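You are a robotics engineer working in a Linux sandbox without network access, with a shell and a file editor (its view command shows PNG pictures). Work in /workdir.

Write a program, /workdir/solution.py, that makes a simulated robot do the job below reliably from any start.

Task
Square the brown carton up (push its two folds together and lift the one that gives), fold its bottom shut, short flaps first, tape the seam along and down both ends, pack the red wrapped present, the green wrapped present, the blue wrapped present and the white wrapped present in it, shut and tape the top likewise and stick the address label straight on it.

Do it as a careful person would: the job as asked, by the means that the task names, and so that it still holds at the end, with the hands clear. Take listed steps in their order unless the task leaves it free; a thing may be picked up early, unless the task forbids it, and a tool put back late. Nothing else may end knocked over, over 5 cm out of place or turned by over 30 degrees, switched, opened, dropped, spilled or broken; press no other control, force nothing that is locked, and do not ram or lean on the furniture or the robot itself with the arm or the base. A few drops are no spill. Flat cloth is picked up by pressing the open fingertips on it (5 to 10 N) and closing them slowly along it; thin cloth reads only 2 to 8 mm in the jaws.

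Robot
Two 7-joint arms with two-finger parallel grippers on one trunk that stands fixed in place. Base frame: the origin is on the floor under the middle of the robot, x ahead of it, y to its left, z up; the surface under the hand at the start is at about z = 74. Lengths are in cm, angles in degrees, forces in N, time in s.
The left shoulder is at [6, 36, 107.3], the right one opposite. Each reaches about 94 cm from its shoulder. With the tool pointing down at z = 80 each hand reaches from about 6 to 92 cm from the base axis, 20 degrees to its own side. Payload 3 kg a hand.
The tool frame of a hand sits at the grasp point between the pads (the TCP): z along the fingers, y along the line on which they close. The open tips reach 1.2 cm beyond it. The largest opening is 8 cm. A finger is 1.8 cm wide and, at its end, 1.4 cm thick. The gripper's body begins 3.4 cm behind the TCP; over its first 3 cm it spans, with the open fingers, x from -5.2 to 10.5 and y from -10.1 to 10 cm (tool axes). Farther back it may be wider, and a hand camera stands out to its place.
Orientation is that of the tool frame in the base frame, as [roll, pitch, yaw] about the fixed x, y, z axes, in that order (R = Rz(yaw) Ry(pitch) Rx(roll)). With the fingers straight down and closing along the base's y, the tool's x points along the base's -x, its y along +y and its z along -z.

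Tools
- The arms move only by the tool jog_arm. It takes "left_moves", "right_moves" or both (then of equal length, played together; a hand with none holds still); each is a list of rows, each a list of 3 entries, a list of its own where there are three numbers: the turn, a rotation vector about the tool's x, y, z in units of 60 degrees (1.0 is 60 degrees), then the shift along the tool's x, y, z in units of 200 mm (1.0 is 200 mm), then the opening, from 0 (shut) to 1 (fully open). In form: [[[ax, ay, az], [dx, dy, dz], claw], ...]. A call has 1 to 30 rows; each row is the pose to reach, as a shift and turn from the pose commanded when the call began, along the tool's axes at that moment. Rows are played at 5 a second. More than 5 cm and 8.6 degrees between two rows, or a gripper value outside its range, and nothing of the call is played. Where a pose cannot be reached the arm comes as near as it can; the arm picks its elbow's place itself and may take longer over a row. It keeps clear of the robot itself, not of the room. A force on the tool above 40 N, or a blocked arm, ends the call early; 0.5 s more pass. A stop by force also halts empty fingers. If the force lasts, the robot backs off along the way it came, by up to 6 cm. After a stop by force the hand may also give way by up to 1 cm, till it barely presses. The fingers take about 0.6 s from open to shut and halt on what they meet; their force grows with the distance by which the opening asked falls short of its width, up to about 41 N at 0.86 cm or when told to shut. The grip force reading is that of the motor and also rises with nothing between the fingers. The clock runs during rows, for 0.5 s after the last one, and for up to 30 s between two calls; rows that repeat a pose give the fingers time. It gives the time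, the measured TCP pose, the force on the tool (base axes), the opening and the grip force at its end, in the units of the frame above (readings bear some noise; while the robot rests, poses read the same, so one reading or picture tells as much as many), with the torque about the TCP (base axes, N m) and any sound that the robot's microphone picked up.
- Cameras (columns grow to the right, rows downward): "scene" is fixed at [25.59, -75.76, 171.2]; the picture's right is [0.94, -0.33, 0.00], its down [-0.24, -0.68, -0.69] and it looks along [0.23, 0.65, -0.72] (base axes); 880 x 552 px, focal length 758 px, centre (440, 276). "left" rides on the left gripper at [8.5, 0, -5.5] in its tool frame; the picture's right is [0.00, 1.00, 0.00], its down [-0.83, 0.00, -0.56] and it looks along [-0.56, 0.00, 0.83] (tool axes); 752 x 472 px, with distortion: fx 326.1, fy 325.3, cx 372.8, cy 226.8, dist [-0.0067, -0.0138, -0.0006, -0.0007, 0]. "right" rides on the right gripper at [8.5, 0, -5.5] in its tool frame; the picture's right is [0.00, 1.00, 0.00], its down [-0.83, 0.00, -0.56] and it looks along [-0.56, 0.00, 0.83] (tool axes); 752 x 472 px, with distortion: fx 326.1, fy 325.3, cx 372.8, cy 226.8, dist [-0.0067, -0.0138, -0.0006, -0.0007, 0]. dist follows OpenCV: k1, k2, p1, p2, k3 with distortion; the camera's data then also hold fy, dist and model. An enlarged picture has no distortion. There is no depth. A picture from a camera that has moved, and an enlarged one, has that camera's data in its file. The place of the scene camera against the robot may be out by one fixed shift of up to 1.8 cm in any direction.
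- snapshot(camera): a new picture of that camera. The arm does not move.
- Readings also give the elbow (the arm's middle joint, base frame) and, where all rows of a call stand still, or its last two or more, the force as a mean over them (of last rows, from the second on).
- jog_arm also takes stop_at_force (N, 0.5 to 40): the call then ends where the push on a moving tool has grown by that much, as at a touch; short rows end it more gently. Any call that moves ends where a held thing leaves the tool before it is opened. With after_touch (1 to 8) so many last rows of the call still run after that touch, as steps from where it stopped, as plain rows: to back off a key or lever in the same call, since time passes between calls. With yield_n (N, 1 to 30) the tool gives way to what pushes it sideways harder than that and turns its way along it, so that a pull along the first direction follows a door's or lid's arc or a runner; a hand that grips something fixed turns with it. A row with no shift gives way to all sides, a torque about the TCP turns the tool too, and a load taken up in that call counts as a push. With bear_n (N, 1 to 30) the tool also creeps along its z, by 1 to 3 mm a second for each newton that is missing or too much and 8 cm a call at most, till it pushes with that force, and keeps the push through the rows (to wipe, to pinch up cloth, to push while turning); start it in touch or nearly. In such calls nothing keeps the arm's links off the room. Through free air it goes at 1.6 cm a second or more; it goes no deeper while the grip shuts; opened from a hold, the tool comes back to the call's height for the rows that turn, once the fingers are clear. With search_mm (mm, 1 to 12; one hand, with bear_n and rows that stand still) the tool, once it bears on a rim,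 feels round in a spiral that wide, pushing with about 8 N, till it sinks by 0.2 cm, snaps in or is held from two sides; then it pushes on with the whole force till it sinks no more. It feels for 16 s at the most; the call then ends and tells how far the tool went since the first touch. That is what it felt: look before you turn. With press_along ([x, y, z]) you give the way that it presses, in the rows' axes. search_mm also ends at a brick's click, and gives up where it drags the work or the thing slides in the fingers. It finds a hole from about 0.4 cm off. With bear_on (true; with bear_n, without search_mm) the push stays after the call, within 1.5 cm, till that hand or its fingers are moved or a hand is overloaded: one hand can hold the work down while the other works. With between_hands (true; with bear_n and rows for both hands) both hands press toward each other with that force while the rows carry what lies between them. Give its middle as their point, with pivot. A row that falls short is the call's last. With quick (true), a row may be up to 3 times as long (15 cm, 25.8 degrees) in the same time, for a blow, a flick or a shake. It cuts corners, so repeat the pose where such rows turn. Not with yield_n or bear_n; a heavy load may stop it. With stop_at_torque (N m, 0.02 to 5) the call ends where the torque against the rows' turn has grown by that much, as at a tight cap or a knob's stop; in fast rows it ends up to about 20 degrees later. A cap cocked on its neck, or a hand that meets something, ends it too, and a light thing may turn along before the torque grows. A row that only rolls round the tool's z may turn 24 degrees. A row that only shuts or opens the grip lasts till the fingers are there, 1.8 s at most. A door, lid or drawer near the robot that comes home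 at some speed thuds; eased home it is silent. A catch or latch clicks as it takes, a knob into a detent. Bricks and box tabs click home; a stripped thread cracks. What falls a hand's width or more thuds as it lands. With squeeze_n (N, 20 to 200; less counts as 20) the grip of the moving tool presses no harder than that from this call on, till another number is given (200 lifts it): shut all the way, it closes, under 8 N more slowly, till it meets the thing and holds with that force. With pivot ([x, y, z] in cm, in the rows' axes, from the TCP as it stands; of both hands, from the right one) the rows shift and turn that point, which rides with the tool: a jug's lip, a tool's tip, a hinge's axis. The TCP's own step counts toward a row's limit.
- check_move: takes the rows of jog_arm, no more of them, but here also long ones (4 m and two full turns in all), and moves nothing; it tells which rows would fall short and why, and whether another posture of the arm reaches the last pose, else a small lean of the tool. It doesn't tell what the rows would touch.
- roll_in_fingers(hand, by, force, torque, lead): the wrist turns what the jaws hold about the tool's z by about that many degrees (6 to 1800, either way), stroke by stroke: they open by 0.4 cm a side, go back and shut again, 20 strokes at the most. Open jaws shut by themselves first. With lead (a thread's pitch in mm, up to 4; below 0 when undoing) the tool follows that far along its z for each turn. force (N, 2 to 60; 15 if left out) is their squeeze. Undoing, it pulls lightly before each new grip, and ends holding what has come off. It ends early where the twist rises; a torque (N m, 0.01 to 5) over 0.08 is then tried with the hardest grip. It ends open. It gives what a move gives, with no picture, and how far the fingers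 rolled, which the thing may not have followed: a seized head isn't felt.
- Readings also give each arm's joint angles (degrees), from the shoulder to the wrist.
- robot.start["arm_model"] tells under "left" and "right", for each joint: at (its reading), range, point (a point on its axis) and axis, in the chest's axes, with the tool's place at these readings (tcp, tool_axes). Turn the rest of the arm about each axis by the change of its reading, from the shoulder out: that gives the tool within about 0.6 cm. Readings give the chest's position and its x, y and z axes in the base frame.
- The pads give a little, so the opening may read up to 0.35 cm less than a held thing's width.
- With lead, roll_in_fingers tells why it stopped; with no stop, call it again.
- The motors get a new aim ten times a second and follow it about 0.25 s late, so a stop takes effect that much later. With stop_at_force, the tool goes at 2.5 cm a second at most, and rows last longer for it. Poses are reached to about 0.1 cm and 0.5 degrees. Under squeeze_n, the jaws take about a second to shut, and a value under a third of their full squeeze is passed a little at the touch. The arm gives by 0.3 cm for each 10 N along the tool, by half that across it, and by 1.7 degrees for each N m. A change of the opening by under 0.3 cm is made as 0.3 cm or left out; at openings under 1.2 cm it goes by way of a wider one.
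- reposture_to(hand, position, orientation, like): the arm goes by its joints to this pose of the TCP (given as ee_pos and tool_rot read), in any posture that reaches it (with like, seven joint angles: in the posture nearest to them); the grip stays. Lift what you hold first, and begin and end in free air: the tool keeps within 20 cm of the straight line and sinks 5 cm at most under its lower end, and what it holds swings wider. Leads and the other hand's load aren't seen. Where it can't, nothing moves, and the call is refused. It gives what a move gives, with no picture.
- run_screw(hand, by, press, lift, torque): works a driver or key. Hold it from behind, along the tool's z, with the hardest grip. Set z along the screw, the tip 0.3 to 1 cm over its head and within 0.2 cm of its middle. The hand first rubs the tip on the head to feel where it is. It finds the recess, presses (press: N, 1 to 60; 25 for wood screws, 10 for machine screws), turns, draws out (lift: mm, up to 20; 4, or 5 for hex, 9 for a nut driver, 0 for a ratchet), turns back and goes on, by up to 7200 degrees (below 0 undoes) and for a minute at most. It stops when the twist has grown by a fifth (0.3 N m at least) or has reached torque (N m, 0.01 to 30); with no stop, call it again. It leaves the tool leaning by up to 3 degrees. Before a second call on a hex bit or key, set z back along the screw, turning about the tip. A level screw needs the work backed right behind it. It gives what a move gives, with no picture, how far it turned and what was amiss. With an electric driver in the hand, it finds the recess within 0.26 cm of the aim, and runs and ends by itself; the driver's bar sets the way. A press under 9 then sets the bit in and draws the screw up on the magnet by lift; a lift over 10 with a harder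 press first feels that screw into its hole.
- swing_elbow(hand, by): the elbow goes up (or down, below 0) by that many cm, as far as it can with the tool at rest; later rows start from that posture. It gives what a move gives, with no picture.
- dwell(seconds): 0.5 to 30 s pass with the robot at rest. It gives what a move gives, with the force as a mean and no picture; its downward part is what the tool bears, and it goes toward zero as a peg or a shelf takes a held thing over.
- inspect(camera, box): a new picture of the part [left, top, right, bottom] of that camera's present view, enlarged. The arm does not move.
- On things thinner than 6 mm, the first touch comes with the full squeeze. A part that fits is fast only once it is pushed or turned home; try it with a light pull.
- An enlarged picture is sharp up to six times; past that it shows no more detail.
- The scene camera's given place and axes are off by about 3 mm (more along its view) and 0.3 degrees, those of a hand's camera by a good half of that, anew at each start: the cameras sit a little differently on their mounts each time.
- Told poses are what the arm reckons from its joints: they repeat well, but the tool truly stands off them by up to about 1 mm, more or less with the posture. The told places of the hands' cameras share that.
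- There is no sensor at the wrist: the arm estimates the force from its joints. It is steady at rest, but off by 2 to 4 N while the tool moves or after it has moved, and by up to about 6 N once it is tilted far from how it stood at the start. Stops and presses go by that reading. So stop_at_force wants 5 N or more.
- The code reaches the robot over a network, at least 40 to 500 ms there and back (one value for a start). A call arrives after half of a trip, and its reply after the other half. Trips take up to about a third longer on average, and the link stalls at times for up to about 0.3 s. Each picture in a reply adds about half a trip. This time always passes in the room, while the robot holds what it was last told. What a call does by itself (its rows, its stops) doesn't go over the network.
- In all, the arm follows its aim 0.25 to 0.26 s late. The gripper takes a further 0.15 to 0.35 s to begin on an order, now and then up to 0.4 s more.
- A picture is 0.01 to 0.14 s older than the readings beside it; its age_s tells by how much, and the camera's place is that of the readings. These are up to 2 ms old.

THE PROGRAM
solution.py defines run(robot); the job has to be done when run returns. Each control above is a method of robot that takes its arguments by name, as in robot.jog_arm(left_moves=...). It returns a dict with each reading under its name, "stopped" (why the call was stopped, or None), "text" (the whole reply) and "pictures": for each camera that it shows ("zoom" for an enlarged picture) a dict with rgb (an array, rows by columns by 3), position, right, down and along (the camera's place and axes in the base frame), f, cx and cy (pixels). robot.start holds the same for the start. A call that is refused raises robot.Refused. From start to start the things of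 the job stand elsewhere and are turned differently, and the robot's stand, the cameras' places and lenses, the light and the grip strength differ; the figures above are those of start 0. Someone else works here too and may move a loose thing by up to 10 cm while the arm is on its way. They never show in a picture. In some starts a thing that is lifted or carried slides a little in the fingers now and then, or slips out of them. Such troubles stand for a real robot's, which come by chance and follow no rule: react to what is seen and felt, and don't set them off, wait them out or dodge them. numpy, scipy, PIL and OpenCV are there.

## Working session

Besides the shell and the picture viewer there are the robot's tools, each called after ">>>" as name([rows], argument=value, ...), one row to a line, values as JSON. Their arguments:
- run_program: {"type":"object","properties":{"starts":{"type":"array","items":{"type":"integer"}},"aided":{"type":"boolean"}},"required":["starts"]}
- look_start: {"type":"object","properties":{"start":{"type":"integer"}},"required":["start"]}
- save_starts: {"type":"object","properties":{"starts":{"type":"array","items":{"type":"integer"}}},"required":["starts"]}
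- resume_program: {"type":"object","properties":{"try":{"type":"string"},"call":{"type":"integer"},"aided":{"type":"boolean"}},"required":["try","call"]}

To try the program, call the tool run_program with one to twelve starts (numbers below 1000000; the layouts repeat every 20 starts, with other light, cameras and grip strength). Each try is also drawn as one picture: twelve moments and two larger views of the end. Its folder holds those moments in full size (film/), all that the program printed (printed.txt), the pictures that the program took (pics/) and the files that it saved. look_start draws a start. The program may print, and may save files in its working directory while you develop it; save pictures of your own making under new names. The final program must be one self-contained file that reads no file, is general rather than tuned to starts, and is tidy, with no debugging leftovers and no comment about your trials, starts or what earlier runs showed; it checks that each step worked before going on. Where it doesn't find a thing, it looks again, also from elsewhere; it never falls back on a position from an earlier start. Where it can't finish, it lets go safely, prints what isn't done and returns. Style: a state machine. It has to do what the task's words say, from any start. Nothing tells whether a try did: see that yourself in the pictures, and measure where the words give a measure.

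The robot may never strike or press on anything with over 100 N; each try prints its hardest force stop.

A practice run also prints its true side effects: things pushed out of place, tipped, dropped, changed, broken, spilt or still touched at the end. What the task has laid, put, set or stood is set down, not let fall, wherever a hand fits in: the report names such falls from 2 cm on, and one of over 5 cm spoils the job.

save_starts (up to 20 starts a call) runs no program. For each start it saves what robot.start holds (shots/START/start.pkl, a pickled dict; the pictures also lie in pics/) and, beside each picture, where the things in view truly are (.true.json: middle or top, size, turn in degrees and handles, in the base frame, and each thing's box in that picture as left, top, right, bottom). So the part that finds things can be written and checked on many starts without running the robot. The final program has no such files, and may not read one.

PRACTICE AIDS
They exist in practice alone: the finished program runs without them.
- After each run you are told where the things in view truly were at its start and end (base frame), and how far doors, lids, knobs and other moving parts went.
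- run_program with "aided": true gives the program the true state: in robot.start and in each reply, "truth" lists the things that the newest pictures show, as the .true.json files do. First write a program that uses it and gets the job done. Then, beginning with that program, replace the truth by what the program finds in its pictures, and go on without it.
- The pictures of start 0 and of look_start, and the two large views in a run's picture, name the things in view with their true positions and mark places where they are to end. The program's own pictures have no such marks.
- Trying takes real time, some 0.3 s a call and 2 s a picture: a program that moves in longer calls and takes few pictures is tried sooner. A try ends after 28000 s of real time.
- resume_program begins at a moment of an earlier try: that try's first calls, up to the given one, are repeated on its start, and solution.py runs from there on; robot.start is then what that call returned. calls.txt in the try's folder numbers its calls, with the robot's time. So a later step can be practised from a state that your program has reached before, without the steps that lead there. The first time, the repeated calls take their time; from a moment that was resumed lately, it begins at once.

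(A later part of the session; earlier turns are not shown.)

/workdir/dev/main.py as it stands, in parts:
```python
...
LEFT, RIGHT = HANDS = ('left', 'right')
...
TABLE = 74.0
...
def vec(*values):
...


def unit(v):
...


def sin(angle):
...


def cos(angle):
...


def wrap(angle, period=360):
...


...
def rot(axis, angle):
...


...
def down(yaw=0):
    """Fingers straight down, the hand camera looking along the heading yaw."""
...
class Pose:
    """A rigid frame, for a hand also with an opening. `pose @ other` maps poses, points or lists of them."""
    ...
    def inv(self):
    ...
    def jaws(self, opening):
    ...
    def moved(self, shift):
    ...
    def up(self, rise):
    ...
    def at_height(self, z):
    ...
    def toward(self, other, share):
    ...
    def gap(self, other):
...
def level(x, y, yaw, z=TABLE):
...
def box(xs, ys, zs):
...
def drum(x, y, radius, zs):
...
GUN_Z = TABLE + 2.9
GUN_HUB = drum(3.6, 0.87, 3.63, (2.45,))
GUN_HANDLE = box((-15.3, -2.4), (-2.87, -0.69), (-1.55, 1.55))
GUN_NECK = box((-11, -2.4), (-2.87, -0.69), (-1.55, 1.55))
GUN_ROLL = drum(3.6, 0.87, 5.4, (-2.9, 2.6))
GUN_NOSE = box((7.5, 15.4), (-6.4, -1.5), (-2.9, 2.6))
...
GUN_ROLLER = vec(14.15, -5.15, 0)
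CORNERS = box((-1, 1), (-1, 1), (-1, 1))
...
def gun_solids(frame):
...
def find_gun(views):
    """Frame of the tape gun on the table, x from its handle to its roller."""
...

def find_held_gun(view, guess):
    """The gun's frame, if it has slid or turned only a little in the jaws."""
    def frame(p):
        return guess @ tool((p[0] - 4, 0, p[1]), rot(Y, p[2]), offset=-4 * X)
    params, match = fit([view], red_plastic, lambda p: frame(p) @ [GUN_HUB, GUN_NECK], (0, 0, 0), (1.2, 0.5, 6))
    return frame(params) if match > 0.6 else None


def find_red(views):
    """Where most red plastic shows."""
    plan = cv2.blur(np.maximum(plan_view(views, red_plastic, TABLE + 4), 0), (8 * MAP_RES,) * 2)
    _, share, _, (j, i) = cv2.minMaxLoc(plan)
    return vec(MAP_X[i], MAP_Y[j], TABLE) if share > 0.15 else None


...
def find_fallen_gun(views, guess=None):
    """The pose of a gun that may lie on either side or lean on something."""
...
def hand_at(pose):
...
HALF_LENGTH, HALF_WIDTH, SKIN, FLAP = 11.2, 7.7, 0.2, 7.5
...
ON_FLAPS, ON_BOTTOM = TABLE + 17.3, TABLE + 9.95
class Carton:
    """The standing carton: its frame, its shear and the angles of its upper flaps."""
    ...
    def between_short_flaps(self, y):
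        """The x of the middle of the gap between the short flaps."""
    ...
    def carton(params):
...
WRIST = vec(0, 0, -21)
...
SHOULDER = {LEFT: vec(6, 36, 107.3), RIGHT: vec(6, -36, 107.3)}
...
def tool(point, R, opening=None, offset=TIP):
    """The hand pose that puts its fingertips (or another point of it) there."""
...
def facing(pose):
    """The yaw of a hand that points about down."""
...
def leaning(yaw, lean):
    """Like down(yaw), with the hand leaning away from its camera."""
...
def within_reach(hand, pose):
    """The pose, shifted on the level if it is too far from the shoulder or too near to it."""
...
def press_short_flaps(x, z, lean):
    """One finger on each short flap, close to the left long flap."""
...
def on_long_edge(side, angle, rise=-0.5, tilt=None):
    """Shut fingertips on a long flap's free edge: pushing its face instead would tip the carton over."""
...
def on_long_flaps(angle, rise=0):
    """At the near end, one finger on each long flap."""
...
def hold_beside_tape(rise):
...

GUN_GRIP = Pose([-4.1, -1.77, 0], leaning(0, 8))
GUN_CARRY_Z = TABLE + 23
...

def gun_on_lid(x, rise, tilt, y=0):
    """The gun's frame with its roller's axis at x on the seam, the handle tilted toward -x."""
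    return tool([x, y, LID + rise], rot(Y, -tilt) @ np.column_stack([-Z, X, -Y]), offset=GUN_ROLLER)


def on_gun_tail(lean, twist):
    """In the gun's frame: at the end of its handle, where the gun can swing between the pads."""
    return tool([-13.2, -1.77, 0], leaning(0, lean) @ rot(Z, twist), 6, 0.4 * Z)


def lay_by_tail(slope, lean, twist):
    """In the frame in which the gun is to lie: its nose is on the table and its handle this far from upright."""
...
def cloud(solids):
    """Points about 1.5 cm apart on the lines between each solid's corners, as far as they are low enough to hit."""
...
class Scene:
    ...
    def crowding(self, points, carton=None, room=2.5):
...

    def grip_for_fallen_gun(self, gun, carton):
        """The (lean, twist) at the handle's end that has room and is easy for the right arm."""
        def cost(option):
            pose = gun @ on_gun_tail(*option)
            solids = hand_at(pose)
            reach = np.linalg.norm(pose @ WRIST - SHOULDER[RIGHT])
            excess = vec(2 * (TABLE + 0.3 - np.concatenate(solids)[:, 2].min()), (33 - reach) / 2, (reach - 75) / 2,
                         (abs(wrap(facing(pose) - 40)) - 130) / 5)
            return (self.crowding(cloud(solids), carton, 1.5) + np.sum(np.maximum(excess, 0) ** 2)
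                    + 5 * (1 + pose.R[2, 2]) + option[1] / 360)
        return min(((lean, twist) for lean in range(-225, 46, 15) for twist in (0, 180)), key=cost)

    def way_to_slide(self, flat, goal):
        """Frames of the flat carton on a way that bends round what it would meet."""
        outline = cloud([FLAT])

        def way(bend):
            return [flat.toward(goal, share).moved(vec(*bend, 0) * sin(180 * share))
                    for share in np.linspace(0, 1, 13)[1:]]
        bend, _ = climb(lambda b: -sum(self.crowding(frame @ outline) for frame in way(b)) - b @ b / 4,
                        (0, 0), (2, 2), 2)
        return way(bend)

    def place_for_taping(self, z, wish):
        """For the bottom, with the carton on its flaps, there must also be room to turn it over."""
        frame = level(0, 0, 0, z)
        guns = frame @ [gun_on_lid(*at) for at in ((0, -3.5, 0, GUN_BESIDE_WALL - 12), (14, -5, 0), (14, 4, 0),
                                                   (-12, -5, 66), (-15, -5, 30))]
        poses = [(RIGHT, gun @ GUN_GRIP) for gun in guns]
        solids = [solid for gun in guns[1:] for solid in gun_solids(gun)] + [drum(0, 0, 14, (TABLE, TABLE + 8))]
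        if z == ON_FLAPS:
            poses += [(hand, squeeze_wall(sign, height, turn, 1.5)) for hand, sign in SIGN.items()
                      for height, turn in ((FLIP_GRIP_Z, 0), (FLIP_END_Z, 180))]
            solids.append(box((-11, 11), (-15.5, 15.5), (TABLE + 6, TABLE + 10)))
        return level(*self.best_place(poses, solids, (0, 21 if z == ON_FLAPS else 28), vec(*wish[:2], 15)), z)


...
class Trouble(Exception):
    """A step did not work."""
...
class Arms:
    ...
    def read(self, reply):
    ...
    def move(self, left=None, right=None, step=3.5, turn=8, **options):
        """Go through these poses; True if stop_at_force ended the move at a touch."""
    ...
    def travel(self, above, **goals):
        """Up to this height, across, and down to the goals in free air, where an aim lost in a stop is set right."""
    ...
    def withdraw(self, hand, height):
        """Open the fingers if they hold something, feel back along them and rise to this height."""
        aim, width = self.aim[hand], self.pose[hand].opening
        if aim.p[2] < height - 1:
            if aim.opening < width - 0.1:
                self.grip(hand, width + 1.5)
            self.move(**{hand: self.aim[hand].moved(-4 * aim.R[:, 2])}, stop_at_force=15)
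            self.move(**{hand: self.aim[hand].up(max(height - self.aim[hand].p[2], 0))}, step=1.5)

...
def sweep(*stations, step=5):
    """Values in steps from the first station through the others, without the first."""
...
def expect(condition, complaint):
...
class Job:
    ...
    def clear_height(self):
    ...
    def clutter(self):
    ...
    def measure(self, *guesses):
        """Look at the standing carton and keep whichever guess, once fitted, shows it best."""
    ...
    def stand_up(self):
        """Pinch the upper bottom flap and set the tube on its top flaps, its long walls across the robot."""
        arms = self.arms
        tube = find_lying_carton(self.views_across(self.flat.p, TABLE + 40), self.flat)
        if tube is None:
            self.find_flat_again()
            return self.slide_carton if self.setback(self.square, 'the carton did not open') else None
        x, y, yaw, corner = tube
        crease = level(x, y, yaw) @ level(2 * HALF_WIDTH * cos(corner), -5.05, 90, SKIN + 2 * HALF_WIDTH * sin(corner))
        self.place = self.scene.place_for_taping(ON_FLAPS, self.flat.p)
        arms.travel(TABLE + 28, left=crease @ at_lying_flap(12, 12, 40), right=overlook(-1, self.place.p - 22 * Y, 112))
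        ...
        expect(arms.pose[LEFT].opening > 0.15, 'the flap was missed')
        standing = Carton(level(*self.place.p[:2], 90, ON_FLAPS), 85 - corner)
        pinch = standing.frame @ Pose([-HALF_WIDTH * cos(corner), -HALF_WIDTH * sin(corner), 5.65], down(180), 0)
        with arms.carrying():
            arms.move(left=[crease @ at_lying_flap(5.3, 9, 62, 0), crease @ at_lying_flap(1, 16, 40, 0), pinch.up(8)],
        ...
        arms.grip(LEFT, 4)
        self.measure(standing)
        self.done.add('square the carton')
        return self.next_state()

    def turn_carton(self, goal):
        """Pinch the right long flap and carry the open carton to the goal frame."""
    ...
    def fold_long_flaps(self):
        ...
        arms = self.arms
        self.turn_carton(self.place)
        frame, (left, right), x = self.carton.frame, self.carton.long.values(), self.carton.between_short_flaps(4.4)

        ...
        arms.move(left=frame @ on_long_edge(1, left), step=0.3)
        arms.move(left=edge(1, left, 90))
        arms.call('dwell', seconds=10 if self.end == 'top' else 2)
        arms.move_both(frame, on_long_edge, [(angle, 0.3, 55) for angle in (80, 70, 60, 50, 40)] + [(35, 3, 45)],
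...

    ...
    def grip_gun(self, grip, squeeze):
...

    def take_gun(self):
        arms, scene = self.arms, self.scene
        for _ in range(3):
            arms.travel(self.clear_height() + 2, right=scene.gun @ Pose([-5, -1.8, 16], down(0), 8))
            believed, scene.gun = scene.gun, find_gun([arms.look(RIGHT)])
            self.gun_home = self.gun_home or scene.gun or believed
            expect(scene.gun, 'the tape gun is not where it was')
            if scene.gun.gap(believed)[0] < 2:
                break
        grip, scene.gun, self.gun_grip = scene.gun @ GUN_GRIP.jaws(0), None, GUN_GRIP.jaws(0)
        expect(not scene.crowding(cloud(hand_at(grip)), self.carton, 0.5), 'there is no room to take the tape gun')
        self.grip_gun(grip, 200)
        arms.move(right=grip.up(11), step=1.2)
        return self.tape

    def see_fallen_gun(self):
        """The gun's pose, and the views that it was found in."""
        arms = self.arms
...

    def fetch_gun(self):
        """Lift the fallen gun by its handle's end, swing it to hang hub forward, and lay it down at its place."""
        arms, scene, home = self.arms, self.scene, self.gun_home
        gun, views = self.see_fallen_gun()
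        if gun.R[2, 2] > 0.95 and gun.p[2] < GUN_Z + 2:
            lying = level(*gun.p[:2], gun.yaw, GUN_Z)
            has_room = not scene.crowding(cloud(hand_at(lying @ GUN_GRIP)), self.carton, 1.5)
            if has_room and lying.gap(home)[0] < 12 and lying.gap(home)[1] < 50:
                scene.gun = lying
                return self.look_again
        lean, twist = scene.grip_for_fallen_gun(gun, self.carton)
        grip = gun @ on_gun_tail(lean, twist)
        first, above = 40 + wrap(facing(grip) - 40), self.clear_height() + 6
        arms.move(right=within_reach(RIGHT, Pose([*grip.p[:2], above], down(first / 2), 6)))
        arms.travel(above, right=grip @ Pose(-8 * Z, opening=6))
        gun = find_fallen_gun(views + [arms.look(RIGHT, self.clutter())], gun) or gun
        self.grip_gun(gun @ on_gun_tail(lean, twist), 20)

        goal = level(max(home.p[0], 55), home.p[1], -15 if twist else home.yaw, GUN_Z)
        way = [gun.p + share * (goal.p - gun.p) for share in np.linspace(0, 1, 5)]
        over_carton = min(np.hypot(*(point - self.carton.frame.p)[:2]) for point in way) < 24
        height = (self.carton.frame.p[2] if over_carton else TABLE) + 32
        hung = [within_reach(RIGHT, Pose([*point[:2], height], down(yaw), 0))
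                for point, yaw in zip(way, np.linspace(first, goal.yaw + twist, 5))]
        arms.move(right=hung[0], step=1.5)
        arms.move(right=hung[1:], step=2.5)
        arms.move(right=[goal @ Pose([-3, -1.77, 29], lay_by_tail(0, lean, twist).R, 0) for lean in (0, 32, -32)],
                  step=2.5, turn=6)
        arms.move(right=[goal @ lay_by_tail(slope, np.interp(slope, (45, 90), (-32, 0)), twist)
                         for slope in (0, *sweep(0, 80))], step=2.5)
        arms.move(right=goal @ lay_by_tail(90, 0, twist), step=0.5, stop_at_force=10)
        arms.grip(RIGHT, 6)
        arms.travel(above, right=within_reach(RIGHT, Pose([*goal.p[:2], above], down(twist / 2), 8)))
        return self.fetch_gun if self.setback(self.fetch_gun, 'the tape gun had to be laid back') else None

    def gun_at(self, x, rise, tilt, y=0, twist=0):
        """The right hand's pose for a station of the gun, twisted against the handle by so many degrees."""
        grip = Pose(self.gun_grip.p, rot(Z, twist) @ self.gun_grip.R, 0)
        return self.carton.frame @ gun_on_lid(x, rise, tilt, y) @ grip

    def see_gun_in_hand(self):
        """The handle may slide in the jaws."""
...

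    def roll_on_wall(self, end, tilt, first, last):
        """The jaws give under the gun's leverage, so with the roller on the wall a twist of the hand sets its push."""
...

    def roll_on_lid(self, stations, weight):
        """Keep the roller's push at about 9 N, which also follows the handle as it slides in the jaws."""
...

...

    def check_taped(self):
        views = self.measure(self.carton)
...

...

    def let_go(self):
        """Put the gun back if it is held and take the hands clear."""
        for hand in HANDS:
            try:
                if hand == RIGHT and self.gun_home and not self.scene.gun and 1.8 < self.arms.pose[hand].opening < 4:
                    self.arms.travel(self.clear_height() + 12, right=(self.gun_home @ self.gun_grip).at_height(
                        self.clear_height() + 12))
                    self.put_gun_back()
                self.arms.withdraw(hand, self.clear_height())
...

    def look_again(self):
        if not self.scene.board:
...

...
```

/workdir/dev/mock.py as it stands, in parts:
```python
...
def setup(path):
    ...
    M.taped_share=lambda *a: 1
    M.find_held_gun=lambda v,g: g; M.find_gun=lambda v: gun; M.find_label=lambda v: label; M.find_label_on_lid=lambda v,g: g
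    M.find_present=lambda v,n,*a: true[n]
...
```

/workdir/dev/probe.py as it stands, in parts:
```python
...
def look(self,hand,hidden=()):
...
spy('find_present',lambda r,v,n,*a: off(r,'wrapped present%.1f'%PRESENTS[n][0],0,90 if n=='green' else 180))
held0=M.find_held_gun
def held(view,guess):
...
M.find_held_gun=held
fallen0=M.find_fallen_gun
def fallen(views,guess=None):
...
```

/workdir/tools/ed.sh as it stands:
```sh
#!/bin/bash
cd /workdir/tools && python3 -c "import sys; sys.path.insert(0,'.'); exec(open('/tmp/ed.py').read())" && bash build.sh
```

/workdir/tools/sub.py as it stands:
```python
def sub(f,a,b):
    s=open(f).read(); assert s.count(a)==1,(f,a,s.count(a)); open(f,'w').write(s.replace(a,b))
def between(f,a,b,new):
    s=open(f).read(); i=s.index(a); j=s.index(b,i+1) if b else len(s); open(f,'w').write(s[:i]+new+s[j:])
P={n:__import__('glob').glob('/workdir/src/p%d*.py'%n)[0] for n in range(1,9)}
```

```bash
cd /workdir; for d in runs/06[012]_*; do grep -v "^==" $d/log.txt | grep -B3 -A1 "roll_on_lid" | grep "roller" | sed 's/.*roller\[\([^,]*\),[^,]*,\([^]]*\)\]FK\[\([^,]*\),[^,]*,\([^]]*\)\].* o\([0-9.]*\) g\([0-9]*\).*/\1 \2 \3 \4 \5 \6/' | awk -v d=${d: -3} '$1>11.5{if(n)print ""; printf "%s g%s ",d,$6; n=1} $1>3{printf "| %.0f %.1f F%s,%s o%s ",$1,$2,$3,$4,$5} END{if(n)print ""}'; done | awk 'NF>12' | cut -c1-170
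```

```text
| 9 0.1 F2,-3 o2.57 107 g22 | 12 -0.8 F1,-2 o2.21 | 10 2.2 F0,-3 o2.21 | 10 1.8 F1,11 o2.21 | 10 1.8 F1,7 o2.21 | 8 1.8 F2,8 o2.21 | 4 1.8 F0,9 o2.21 | 9 0.1 F4,-4 o2.6 
107 g22 | 13 -0.8 F2,-1 o2.21 | 10 2.2 F1,-2 o2.21 | 10 1.8 F1,11 o2.21 | 10 1.8 F1,8 o2.21 | 8 1.8 F2,6 o2.21 | 4 1.8 F2,4 o2.21 
| 11 -0.5 F6,-4 o2.3 108 g30 | 12 -1.0 F2,-4 o2.18 | 10 2.1 F1,-3 o2.18 | 10 1.3 F2,3 o2.18 | 10 1.3 F2,7 o2.18 | 8 1.3 F3,6 o2.18 | 4 1.2 F3,7 o2.18 | 11 -0.3 F6,-3 o2.3
108 g31 | 12 -0.8 F1,-3 o2.18 | 10 2.2 F2,-3 o2.18 | 10 1.2 F1,-2 o2.18 | 10 1.0 F2,3 o2.18 | 8 1.0 F2,6 o2.18 | 4 1.1 F3,8 o2.18 
| 11 -0.4 F7,-9 o2.35 109 g31 | 12 -0.8 F3,-9 o2.21 | 10 2.2 F3,-10 o2.21 | 10 1.2 F3,-8 o2.21 | 10 1.1 F2,-2 o2.21 | 8 1.1 F4,2 o2.21 | 4 1.1 F4,0 o2.21 | 11 -0.3 F8,-8 
109 g30 | 12 -0.7 F3,-7 o2.21 | 10 2.2 F3,-8 o2.21 | 10 1.2 F2,-7 o2.21 | 10 1.2 F2,-1 o2.21 | 8 1.2 F3,0 o2.21 | 4 1.2 F4,1 o2.21 
111 g36 | 12 -0.8 F-3,-7 o2.21 | 10 2.3 F-2,-8 o2.21 | 10 1.2 F-2,-7 o2.21 | 10 1.2 F-1,0 o2.21 | 8 1.2 F1,2 o2.21 | 4 1.1 F-1,0 o2.21 
111 g37 | 12 -0.8 F-3,-7 o2.21 | 10 2.2 F-2,-7 o2.21 | 10 1.2 F-2,-6 o2.21 | 10 1.1 F-1,-2 o2.21 | 8 1.0 F-1,1 o2.21 | 4 1.1 F0,2 o2.21 
| 11 -0.5 F8,-7 o2.32 112 g31 | 12 -0.9 F5,-5 o2.2 | 10 2.1 F5,-4 o2.2 | 10 1.4 F5,4 o2.2 | 10 1.4 F5,4 o2.2 | 8 1.4 F6,2 o2.2 | 4 1.4 F6,5 o2.2 | 11 -0.4 F10,-7 o2.38 
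112 g31 | 12 -0.8 F5,-6 o2.2 | 10 2.2 F5,-5 o2.2 | 10 1.4 F3,3 o2.2 | 10 1.4 F3,3 o2.2 | 8 1.4 F6,3 o2.2 | 4 1.4 F7,2 o2.2 
| 11 -0.3 F9,-6 o2.38 113 g30 | 13 -0.8 F4,-6 o2.22 | 10 2.3 F5,-7 o2.18 | 10 1.5 F4,2 o2.18 | 10 1.5 F3,3 o2.18 | 8 1.5 F4,3 o2.18 | 4 1.5 F6,4 o2.18 | 11 -0.4 F10,-8 o2
113 g30 | 13 -0.8 F5,-6 o2.22 | 10 2.2 F4,-6 o2.18 | 10 1.6 F5,4 o2.18 | 10 1.6 F5,3 o2.18 | 8 1.6 F3,-1 o2.18 | 4 1.6 F4,4 o2.18 
114 g46 | 12 -0.9 F-3,-6 o2.21 | 10 2.2 F-5,-6 o2.21 | 10 1.6 F-4,5 o2.21 | 10 1.6 F-4,4 o2.21 | 8 1.6 F-3,2 o2.21 | 4 1.6 F-2,1 o2.21 
114 g45 | 12 -0.8 F-3,-7 o2.21 | 10 2.1 F-3,-6 o2.21 | 10 1.3 F-4,-4 o2.21 | 10 1.3 F-3,3 o2.21 | 8 1.2 F-2,1 o2.21 | 4 1.2 F-4,1 o2.21 
| 10 -0.5 F8,-5 o2.38 115 g28 | 12 -1.0 F3,-4 o2.2 | 10 2.1 F3,-2 o2.2 | 10 1.8 F4,11 o2.2 | 10 1.8 F4,10 o2.2 | 8 1.7 F4,4 o2.2 | 4 1.8 F3,7 o2.2 
| 10 -0.4 F2,-4 o2.38 116 g30 | 12 -1.0 F-1,-4 o2.2 | 10 2.0 F-1,-4 o2.2 | 10 1.6 F-2,6 o2.2 | 10 1.6 F-2,6 o2.2 | 8 1.6 F-1,5 o2.2 | 4 1.6 F1,6 o2.2 | 10 -0.3 F1,-4 o2.4
116 g29 | 13 -0.8 F-1,-4 o2.21 | 10 2.2 F-1,-4 o2.2 | 10 1.2 F-2,-2 o2.2 | 10 1.2 F-1,4 o2.2 | 8 1.2 F-1,3 o2.2 | 4 1.2 F0,6 o2.2 
117 g35 | 12 -0.8 F-1,-4 o2.2 | 10 2.2 F0,-4 o2.2 | 10 1.2 F-1,-2 o2.2 | 10 1.0 F-1,0 o2.2 | 8 1.0 F0,4 o2.2 | 4 1.0 F0,4 o2.2 | 11 -0.4 F4,-3 o2.24 
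117 g35 | 12 -0.8 F-1,-3 o2.2 | 10 2.2 F-1,-4 o2.2 | 10 1.2 F-1,-4 o2.2 | 10 0.9 F0,-4 o2.2 | 8 0.8 F0,2 o2.2 | 4 0.9 F0,6 o2.2 
118 g42 | 12 -0.8 F-1,3 o2.21 | 10 2.1 F-1,3 o2.21 | 10 1.2 F-2,6 o2.21 | 10 1.2 F-2,10 o2.21 | 8 1.2 F-1,12 o2.21 | 4 1.2 F0,12 o2.21 
| 12 -0.6 F13,-7 o2.27 119 g38 | 12 -0.9 F7,-7 o2.2 | 10 2.1 F6,-9 o2.2 | 10 1.2 F6,-3 o2.2 | 10 1.2 F6,0 o2.2 | 8 1.2 F7,3 o2.2 | 4 1.2 F7,0 o2.2 
119 g38 | 12 -0.9 F8,-8 o2.2 | 10 2.1 F5,-6 o2.2 | 10 1.2 F7,-5 o2.2 | 10 1.2 F8,1 o2.2 | 8 1.1 F7,3 o2.2 | 4 1.2 F7,5 o2.2 
| 10 -0.3 F3,-5 o2.39 120 g29 | 12 -0.8 F-2,-3 o2.21 | 10 2.2 F-3,-1 o2.21 | 10 1.3 F-4,1 o2.21 | 10 1.3 F-3,6 o2.21 | 8 1.3 F-1,5 o2.21 | 4 1.3 F-2,4 o2.21 
| 9 0.2 F1,-6 o2.59 121 g21 | 12 -0.8 F-2,-7 o2.18 | 10 2.3 F-4,-6 o2.18 | 10 1.8 F-2,8 o2.18 | 10 1.8 F-3,6 o2.18 | 8 1.9 F-2,4 o2.18 | 4 1.9 F0,6 o2.18 | 9 0.1 F2,-7 o2
121 g21 | 12 -0.8 F-3,-6 o2.22 | 10 2.2 F-3,-5 o2.18 | 10 1.8 F-3,8 o2.18 | 10 1.8 F-3,7 o2.18 | 8 1.8 F-2,4 o2.18 | 4 1.8 F-2,5 o2.18 
| 9 0.2 F7,-5 o2.65 122 g21 | 12 -0.9 F2,-3 o2.25 | 11 2.5 F6,2 o2.33 | 11 1.2 F4,-3 o2.44 | 10 0.8 F5,-4 o2.44 | 9 0.5 F5,-3 o2.65 | 5 0.1 F8,-5 o3.15 
| 9 0.1 F3,-5 o2.58 123 g21 | 12 -1.0 F1,-4 o2.2 | 10 2.1 F0,0 o2.2 | 10 1.9 F1,13 o2.2 | 10 1.9 F1,8 o2.2 | 8 1.9 F1,7 o2.2 | 4 1.8 F3,6 o2.2 
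| 9 -0.0 F3,-7 o2.57 124 g22 | 12 -0.9 F0,-4 o2.22 | 10 2.1 F0,-4 o2.2 | 10 1.9 F1,11 o2.2 | 10 1.9 F0,7 o2.2 | 8 1.9 F2,4 o2.2 | 4 1.9 F0,3 o2.2 | 9 0.2 F3,-7 o2.58 
124 g22 | 12 -0.8 F0,-6 o2.22 | 10 2.2 F0,-5 o2.2 | 10 1.6 F-2,6 o2.2 | 10 1.6 F-1,3 o2.2 | 8 1.6 F1,2 o2.2 | 4 1.6 F1,5 o2.2 
| 9 0.2 F3,-2 o2.62 126 g21 | 12 -0.8 F0,-2 o2.21 | 10 2.2 F0,0 o2.21 | 10 2.0 F1,16 o2.21 | 10 2.0 F0,10 o2.21 | 8 2.0 F1,6 o2.21 | 4 2.0 F3,10 o2.21 | 9 0.3 F3,-5 o2.62
126 g21 | 12 -0.8 F-1,-1 o2.21 | 10 2.3 F0,-1 o2.21 | 10 1.8 F-1,12 o2.21 | 10 1.8 F-1,9 o2.21 | 8 1.8 F1,7 o2.21 | 4 1.8 F1,8 o2.21 
127 g42 | 13 0.8 F1,-3 o2.18 | 10 2.7 F2,-2 o2.18 | 10 1.7 F1,-1 o2.18 | 10 1.5 F1,1 o2.18 | 8 1.4 F3,3 o2.18 | 4 1.4 F2,6 o2.18 
127 g42 | 13 0.4 F0,-3 o2.18 | 10 2.1 F2,-2 o2.18 | 10 1.5 F1,7 o2.18 | 10 1.5 F1,6 o2.18 | 8 1.5 F3,7 o2.18 | 4 1.5 F3,6 o2.18 
131 g27 | 13 0.7 F0,-1 o2.2 | 10 2.9 F1,-1 o2.2 | 10 1.9 F2,-1 o2.2 | 10 1.7 F1,0 o2.2 | 8 1.6 F3,4 o2.2 | 4 1.5 F3,9 o2.2 
131 g27 | 13 1.0 F0,0 o2.2 | 10 3.2 F0,1 o2.2 | 10 2.1 F-1,1 o2.2 | 10 1.9 F-1,1 o2.2 | 8 1.7 F0,0 o2.2 | 4 1.5 F2,8 o2.2 
131 g27 | 13 0.8 F-2,0 o2.2 | 10 3.0 F-2,0 o2.2 | 10 2.0 F-2,1 o2.2 | 10 1.7 F-2,1 o2.2 | 8 1.6 F1,6 o2.2 | 4 1.6 F2,8 o2.2 
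133 g24 | 13 1.0 F-1,-8 o2.2 | 10 2.3 F1,-7 o2.2 | 10 2.0 F2,8 o2.2 | 10 2.0 F2,5 o2.2 | 8 2.0 F4,4 o2.2 | 4 2.0 F3,4 o2.2 
137 g23 | 13 1.1 F-2,-4 o2.2 | 10 2.9 F-1,-4 o2.2 | 10 2.0 F-2,1 o2.2 | 10 2.0 F-1,6 o2.2 | 8 2.0 F-1,5 o2.2 | 4 2.0 F-1,5 o2.2 
137 g22 | 13 0.8 F-3,-5 o2.2 | 10 2.8 F-2,-3 o2.2 | 10 1.8 F-4,-2 o2.2 | 10 1.8 F-3,4 o2.2 | 8 1.7 F-2,5 o2.2 | 4 1.7 F0,7 o2.2 
```

```bash
cd /workdir; cat > /tmp/ed.py <<'E'
from sub import *
between(P[3],"def find_held_gun","def find_red","")
sub(P[3],"GUN_NECK = box((-11, -2.4), (-2.87, -0.69), (-1.55, 1.55))\n","")
between(P[5],"GUN_GRIP = ","def gun_on_lid",'''GUN_GRIP = Pose([-4.1, -1.77, 0], leaning(0, 8), 0)
GUN_BESIDE_WALL = -(HALF_WIDTH + SKIN + 4)


def gun_raised(share):
    """In the frame in which the gun lies: raised about its nose and rolled, so that it does not sag in the jaws."""
    R, nose = rot(Y, 20 * share) @ rot(X, 55 * share), GUN_ROLLER - 2.9 * Z
    return tool(nose + np.hypot(*R[:2, 2]) * Z, R, offset=nose)


def gun_way(first, last):
    """The gun's frames from one to the other, with its roller on a straight line."""
    roller = Pose(GUN_ROLLER)
    return [(first @ roller).toward(last @ roller, share) @ roller.inv() for share in np.linspace(0, 1, 7)]


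''')
sub(P[5],'''def on_gun_tail(''','''def on_gun_roll(gun, yaw, lean):
    """Shut fingertips on top of the roll of a gun that lies flat, leans or stands on its rim."""
    top = min(2.6 / max(abs(gun.R[2, 2]), 0.1), 5.4 / max(np.hypot(*gun.R[:2, 2]), 0.1))
    hub = gun @ (GUN_HUB.mean(0) * (1, 1, 0))
    return tool(hub + top * Z, rot(np.cross(hub - SHOULDER[RIGHT], Z), lean) @ down(yaw), 0)


def on_gun_tail(''')
between(P[6],"    def grip_for_fallen_gun","    def way_to_slide",'''    def risk(self, poses, carton):
        """Under 1 if the right arm has room and reach for these poses."""
        solids, excess = [], []
        for pose in poses:
            wrist, hand = pose @ WRIST, hand_at(pose)
            reach, elbow = np.linalg.norm(wrist - SHOULDER[RIGHT]), (wrist + SHOULDER[RIGHT]) / 2 + 6 * Z
            solids += hand + [np.vstack([end + 5 * CORNERS for end in (wrist, elbow)])]
            excess += [3 * (TABLE + 0.3 - np.concatenate(hand)[:, 2].min()), (33 - reach) / 2, reach - 76,
                       (abs(wrap(facing(pose) - 40)) - 130) / 5, 20 * (0.6 + pose.R[2, 2])]
        return self.crowding(cloud(solids), carton, 1.2) + np.sum(np.maximum(excess, 0) ** 2)

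    def safest(self, options, poses_of, carton):
        """The option with the most upright hand among those that are safe, None if there is none."""
        options = sorted(options, key=lambda option: poses_of(*option)[0].R[2, 2])
        return next((option for option in options if self.risk(poses_of(*option), carton) < 1), None)

    def pull_for(self, gun, home, carton):
        """How to shift a fallen gun: off its rim, out from behind the carton, or toward its place."""
        away, solids = -carton.frame.R[:, 1], gun_solids(gun)
        if abs(gun.R[2, 2]) < 0.5:
            side = -8 * unit(gun.R[:, 2] * (1, 1, 0))
            return min((side, -side), key=lambda way: self.crowding(cloud(solids) + way, carton, 1) - way @ side / 50)
        beside = min((np.concatenate(solids) - carton.frame.p) @ away)
        if beside < 10:
            return away * (14 - beside)
        way = (home.p - gun.p) * (1, 1, 0)
        way += away * max(18 - beside - way @ away, 0)
        return way * min(1, 15 / np.linalg.norm(way))

''')
between(P[6],"        guns = frame @ [gun_on_lid","        if z == ON_FLAPS:",'''        guns = frame @ [gun_on_lid(*at) for at in ((14, -6, 0, GUN_BESIDE_WALL), (14, -6, 0), (12.4, 2.8, 0),
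                                                   (-12, -5, 66), (-15, -5, 30), (-15, -4, 10, GUN_BESIDE_WALL))]
        poses = [(RIGHT, gun @ GUN_GRIP) for gun in guns]
        solids = [solid for gun in guns for solid in gun_solids(gun)] + [drum(0, 0, 14, (TABLE, TABLE + 8))]
''')
sub(P[7],"self.aim[hand].moved(-4 * aim.R[:, 2])","self.aim[hand].moved(-6 * aim.R[:, 2])")

sub(P[8],'''        standing = Carton(level(*self.place.p[:2], 90, ON_FLAPS), 85 - corner)
        pinch = standing.frame @ Pose([-HALF_WIDTH * cos(corner), -HALF_WIDTH * sin(corner), 5.65], down(180), 0)
''','''        on_flap = Pose([-HALF_WIDTH * cos(corner), -HALF_WIDTH * sin(corner), 5.65], down(180), 0)
        pinch = within_reach(LEFT, level(*self.place.p[:2], 90, ON_FLAPS) @ on_flap.up(8)).up(-8)
''')
sub(P[8],"        self.measure(standing)\n","        self.measure(Carton(pinch @ on_flap.inv(), 85 - corner))\n")
between(P[8],"        self.turn_carton(self.place)\n","        arms.move(left=edge(1, left, 90))\n",'''        if self.carton.long[-1] < 15:
            self.turn_carton(self.place)
        frame, (left, right), x = self.carton.frame, self.carton.long.values(), self.carton.between_short_flaps(4.4)

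        def edge(side, first, last):
            return [frame @ on_long_edge(side, angle) for angle in sweep(first, last, step=4)]
        first = press_short_flaps(x, 11, 0) if right < 35 else on_long_edge(1, left, 4)
        arms.travel(self.clear_height(), left=frame @ first, right=frame @ on_long_edge(-1, right, 4, 33))
        if right < 35:
            arms.move(left=frame @ press_short_flaps(x, 6, 0), step=2.5)
            arms.move(left=frame @ [press_short_flaps(x, 0, 0), press_short_flaps(x, -1, 8)], step=0.8)
        arms.move(right=frame @ on_long_edge(-1, right, 0.6), step=1.5)
        arms.move(right=frame @ on_long_edge(-1, right), step=0.3)
        if right < 35:
            arms.move(right=edge(-1, right, 40))
            arms.move(left=frame @ press_short_flaps(x, 11, 8), step=2)
        left -= 3
        arms.move(left=frame @ [on_long_edge(1, left, 4), on_long_edge(1, left, 0.6)], step=1.5)
        arms.move(left=frame @ on_long_edge(1, left), step=0.3)
        arms.move(right=edge(-1, max(right, 40), 90))
''')
sub(P[8],"        arms.move(left=edge(1, left, 90))\n","        expect(not arms.move(left=edge(1, left, 90), stop_at_force=18), 'the left long flap did not follow')\n")
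between(P[8],"    def take_gun","    def see_fallen_gun",'''    def take_gun(self):
        arms, scene = self.arms, self.scene
        expect(scene.gun, 'the tape gun is lost')
        for _ in range(3):
            arms.travel(self.clear_height() + 2, right=scene.gun @ Pose([-5, -1.8, 16], down(0), 8))
            believed, scene.gun = scene.gun, find_gun([arms.look(RIGHT)])
            self.gun_home = self.gun_home or scene.gun or believed
            expect(scene.gun, 'the tape gun is not where it was')
            if scene.gun.gap(believed)[0] < 2:
                break
        gun, scene.gun, self.gun_grip = scene.gun, None, GUN_GRIP
        expect(not scene.crowding(cloud(hand_at(gun @ GUN_GRIP)), self.carton, 0.5), 'the tape gun is hemmed in')
        self.grip_gun(gun @ GUN_GRIP, 200)
        arms.move(right=[gun @ gun_raised(share) @ GUN_GRIP for share in np.linspace(0, 1, 11)])
        return self.tape

''')
between(P[8],"    def fetch_gun","    def gun_at",'''    def fetch_gun(self):
        """One step toward having the fallen gun lie at its place again, the right way up."""
        scene, home = self.scene, self.gun_home
        gun, views = self.see_fallen_gun()
        lying = level(*gun.p[:2], gun.yaw, GUN_Z)
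        upright, (shift, turn) = gun.R[2, 2] > 0.95 and gun.p[2] < GUN_Z + 2, lying.gap(home)
        if upright and shift < 12 and turn < 45 and scene.risk([lying @ GUN_GRIP.jaws(6)], self.carton) < 1:
            scene.gun = lying
            return self.look_again
        grips = [(lean, twist) for lean in range(-225, 46, 15) for twist in (0, 180)]
        grip = scene.safest(grips, lambda *grip: [gun @ on_gun_tail(*grip, back) for back in (0, 8)], self.carton)
        if grip and not (upright and turn < 35):
            self.lay_gun_back(gun, views, *grip)
        else:
            self.pull_gun(gun)
        raise Trouble('the tape gun had to be moved')

    def come_over(self, pose):
        """Take the right hand slowly to a pose in free air, turning its wrist the way that stays within its range."""
        arms, above = self.arms, self.clear_height() + 6
        halfway = down(20 + wrap(facing(pose) - 40) / 2)
        arms.move(right=[within_reach(RIGHT, Pose([*pose.p[:2], above], R, pose.opening)) for R in (halfway, pose.R)])
        expect(not arms.move(right=pose, step=0.5, stop_at_force=15), 'the hand met something above the tape gun')

    def pull_gun(self, gun):
        """Press on its roll and draw it along."""
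        arms, way = self.arms, self.scene.pull_for(gun, self.gun_home, self.carton)

        def poses(yaw, lean):
            return [on_gun_roll(gun, yaw, lean).moved(shift) for shift in (0 * Z, 8 * Z, way)]
        option = self.scene.safest([(yaw, lean) for lean in (0, 15, 30, 45) for yaw in (0, 30, -30, 60, -60, 90, -90)],
                                   poses, self.carton)
        expect(option, 'the tape gun is out of reach')
        touch = poses(*option)[0]
        self.come_over(touch.up(8))
        expect(arms.move(right=touch.up(-2), step=0.4, stop_at_force=8), 'the tape gun was missed')
        arms.move(right=arms.aim[RIGHT].up(-0.7), step=0.3)
        arms.move(right=arms.aim[RIGHT].moved(way), step=0.5, stop_at_force=20)

    def lay_gun_back(self, gun, views, lean, twist):
        """Lift it by its handle's end, swing it to hang hub forward, and lay it down at its place."""
        arms, home, grip = self.arms, self.gun_home, gun @ on_gun_tail(lean, twist)
        self.come_over(gun @ on_gun_tail(lean, twist, 8))
        gun = find_fallen_gun(views + [arms.look(RIGHT, self.clutter())], gun) or gun
        self.grip_gun(gun @ on_gun_tail(lean, twist), 20)
        goal = level(max(home.p[0], 55), home.p[1], -15 if twist else home.yaw, GUN_Z)
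        way = [gun.p + share * (goal.p - gun.p) for share in np.linspace(0, 1, 5)]
        over_carton = min(np.hypot(*(point - self.carton.frame.p)[:2]) for point in way) < 24
        height = (self.carton.frame.p[2] if over_carton else TABLE) + 32
        hung = [within_reach(RIGHT, Pose([*point[:2], height], down(yaw), 0))
                for point, yaw in zip(way, np.linspace(40 + wrap(facing(grip) - 40), goal.yaw + twist, 5))]
        arms.move(right=hung[0], step=1.5)
        arms.move(right=hung[1:], step=2.5)
        arms.move(right=[goal @ Pose([-3, -1.77, 29], lay_by_tail(0, lean, twist).R, 0) for lean in (0, 32, -32)],
                  step=2.5, turn=6)
        arms.move(right=[goal @ lay_by_tail(slope, np.interp(slope, (45, 90), (-32, 0)), twist)
                         for slope in (0, *sweep(0, 80))], step=2.5)
        arms.move(right=goal @ lay_by_tail(90, 0, twist), step=0.5, stop_at_force=10)
        arms.grip(RIGHT, 6)
        above = self.clear_height() + 6
        arms.travel(above, right=within_reach(RIGHT, Pose([*goal.p[:2], above], down(twist / 2), 8)))

''')
between(P[8],"    def see_gun_in_hand","    def roll_on_wall","")
between(P[8],"    def roll_on_lid","    def check_taped",'''    def roll_onto_lid(self, opening):
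        """The handle slides in the jaws, so the lid is felt for; pried jaws tell of a roller caught behind the edge."""
        arms = self.arms
        arms.move(right=[self.gun_at(12.6, 0.4, 0), self.gun_at(12.4, 2.6, 0)], step=0.6)
        for rise in np.arange(2.6, 5.5, 0.7):
            caught = arms.move(right=self.gun_at(10, rise, 0), step=0.5, stop_at_force=12)
            if not caught and arms.pose[RIGHT].opening < opening + 0.08:
                break
        expect(arms.move(right=self.gun_at(10, -0.3, 0), step=0.25, stop_at_force=8), 'the roller missed the lid')
        slide = (arms.aim[RIGHT].p - self.gun_at(10, 1.15, 0).p)[2]
        self.gun_grip = self.gun_grip.moved(-slide * X)

    def roll_on_lid(self, stations, weight):
        """Keep the roller's push at about 9 N."""
        for x, tilt in stations:
            self.arms.move(right=self.gun_at(x, 0.8, tilt), step=0.7)
            excess = np.clip(self.arms.force[RIGHT][2] - weight - 9, -9, 30)
            self.gun_grip = self.gun_grip.moved(-excess / 30 * X)

    def carry_gun(self, *frames):
        """Low over the table, from where it is through these frames."""
        frames = [self.arms.aim[RIGHT] @ self.gun_grip.inv(), *frames]
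        self.arms.move(right=[frame @ self.gun_grip for pair in zip(frames, frames[1:]) for frame in gun_way(*pair)[1:]],
                       step=2.5)

    def tape(self):
        try:
            self.run_tape()
        except Trouble as trouble:
            if not isinstance(trouble, Slip):
                self.put_gun_back()
            raise
        self.put_gun_back()
        return self.check_taped

    def run_tape(self):
        """Up the far wall, along the seam and down the near wall; tilting the gun back then cuts the tape."""
        arms, frame, gun = self.arms, self.carton.frame, self.gun_at
        self.carry_gun((arms.aim[RIGHT] @ GUN_GRIP.inv()).up(2.5), frame @ gun_on_lid(14, -6, 0, GUN_BESIDE_WALL))
        arms.move(right=[gun(14, -6, 0), gun(13.2, -6, 0)], step=2)
        weight, opening = arms.force[RIGHT][2], arms.pose[RIGHT].opening
        self.roll_on_wall(1, 0, -6, -0.5)
        self.roll_onto_lid(opening)
        self.roll_on_lid(((10, 0), (8, 0), (4, 0)), weight)
        expect(arms.pose[RIGHT].opening < opening + 0.3, 'the roller is caught')
        arms.move(left=[frame @ on_long_flaps(90, 1.5), frame @ on_long_flaps(90, 3).moved(6 * Y)], step=1)
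        arms.move(left=[frame @ on_long_flaps(90, 7).moved(14 * Y), frame @ hold_beside_tape(10).moved(8 * Y)])
        self.roll_on_lid(((1, 5), (-2, 10), (-6, 20), (-9, 28)), weight)
        arms.move(left=frame @ [hold_beside_tape(6), hold_beside_tape(1)], step=2.5)
        arms.move(left=frame @ hold_beside_tape(-0.7), step=0.3)
        arms.move(right=[gun(-10.6, 0.8, 32), gun(-11.5, 1.8, 40), gun(-13.2, 1.2, 55), gun(-13.2, -1.8, 66)], step=0.7)
        self.roll_on_wall(-1, 66, -2, -5.8)
        self.tape_laid = True
        for tilt in range(46, 20, -4):
            arms.move(right=gun(-12.2, -5.8, tilt), turn=3)
            if 'snap' in arms.sounds or np.linalg.norm(arms.force[RIGHT] - weight * Z) > 8:
                break
        arms.move(right=[gun(-15, -5, tilt), gun(-15, -5, 20, -6), gun(-15, -4, 10, GUN_BESIDE_WALL)], step=1.5)

    def put_gun_back(self):
        """Sideways off the carton, then down on its nose and flat."""
        arms, frame, home = self.arms, self.carton.frame, self.gun_home
        gun = arms.aim[RIGHT] @ self.gun_grip.inv()
        aside = vec(0, min(GUN_BESIDE_WALL - 2 - (frame.inv() @ gun @ GUN_ROLLER)[1], 0), 1)
        self.carry_gun(gun.moved(frame.R @ aside), home @ gun_raised(1).up(2.5))
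        arms.move(right=[home @ gun_raised(share).up(0.3) @ self.gun_grip for share in np.linspace(1, 0, 11)], step=1.2,
                  left=arms.aim[LEFT].at_height(self.clear_height()))
        arms.move(right=home.up(-0.5) @ self.gun_grip, step=0.3, stop_at_force=9)
        arms.grip(RIGHT, 6)
        self.scene.gun = home

''')
sub(P[5],"def on_gun_tail(lean, twist):","def on_gun_tail(lean, twist, back=0):")
sub(P[5],"rot(Z, twist), 6, 0.4 * Z)","rot(Z, twist), 6, (0.4 + back) * Z)")
between(P[8],"    def let_go","    def look_again",'''    def let_go(self):
        for hand in HANDS:
            try:
                self.arms.withdraw(hand, self.clear_height())
            except Trouble as trouble:
                print(f'letting go: {trouble}')

''')
E
tools/ed.sh; sed -i 's/M.find_held_gun=lambda v,g: g; //' dev/mock.py; python3 - <<'E'
s=open('/workdir/dev/probe.py').read()
a=s.index("held0=M.find_held_gun"); b=s.index("fallen0=")
open('/workdir/dev/probe.py','w').write(s[:a]+s[b:])
E
cd dev; python3 mock.py | grep -v present | tr '\n' ';'; grep -n "def withdraw" -A9 main.py
```

```text
slide_carton 0 0;square 5 15;stand_up 14 47;fold_short_flaps 23 69;fold_long_flaps 36 103;hold_flaps_shut 55 151;take_gun 58 159;   (expect) the tape gun was missed;tape 64 172;   (expect) the roller missed the lid;check_taped 97 250;turn_over 98 254;open_long_flaps 109 287;pack 114 300;pack 130 335;pack 145 365;pack 160 396;raise_long_flaps 175 425;fold_short_flaps 180 438;fold_long_flaps 193 472;hold_flaps_shut 212 529;take_gun 215 537;   (expect) the tape gun was missed;tape 221 549;   (expect) the roller missed the lid;check_taped 254 626;take_label 255 630;stick_label 262 653;park 279 692;1129:    def withdraw(self, hand, height):
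1130-        """Open the fingers if they hold something, feel back along them and rise to this height."""
1131-        aim, width = self.aim[hand], self.pose[hand].opening
1132-        if aim.p[2] < height - 1:
1133-            if aim.opening < width - 0.1:
1134-                self.grip(hand, width + 1.5)
1135-            self.move(**{hand: self.aim[hand].moved(-6 * aim.R[:, 2])}, stop_at_force=15)
1136-            self.move(**{hand: self.aim[hand].up(max(height - self.aim[hand].p[2], 0))}, step=1.5)
1137-
1138-    def grip(self, hand, opening, **options):
```

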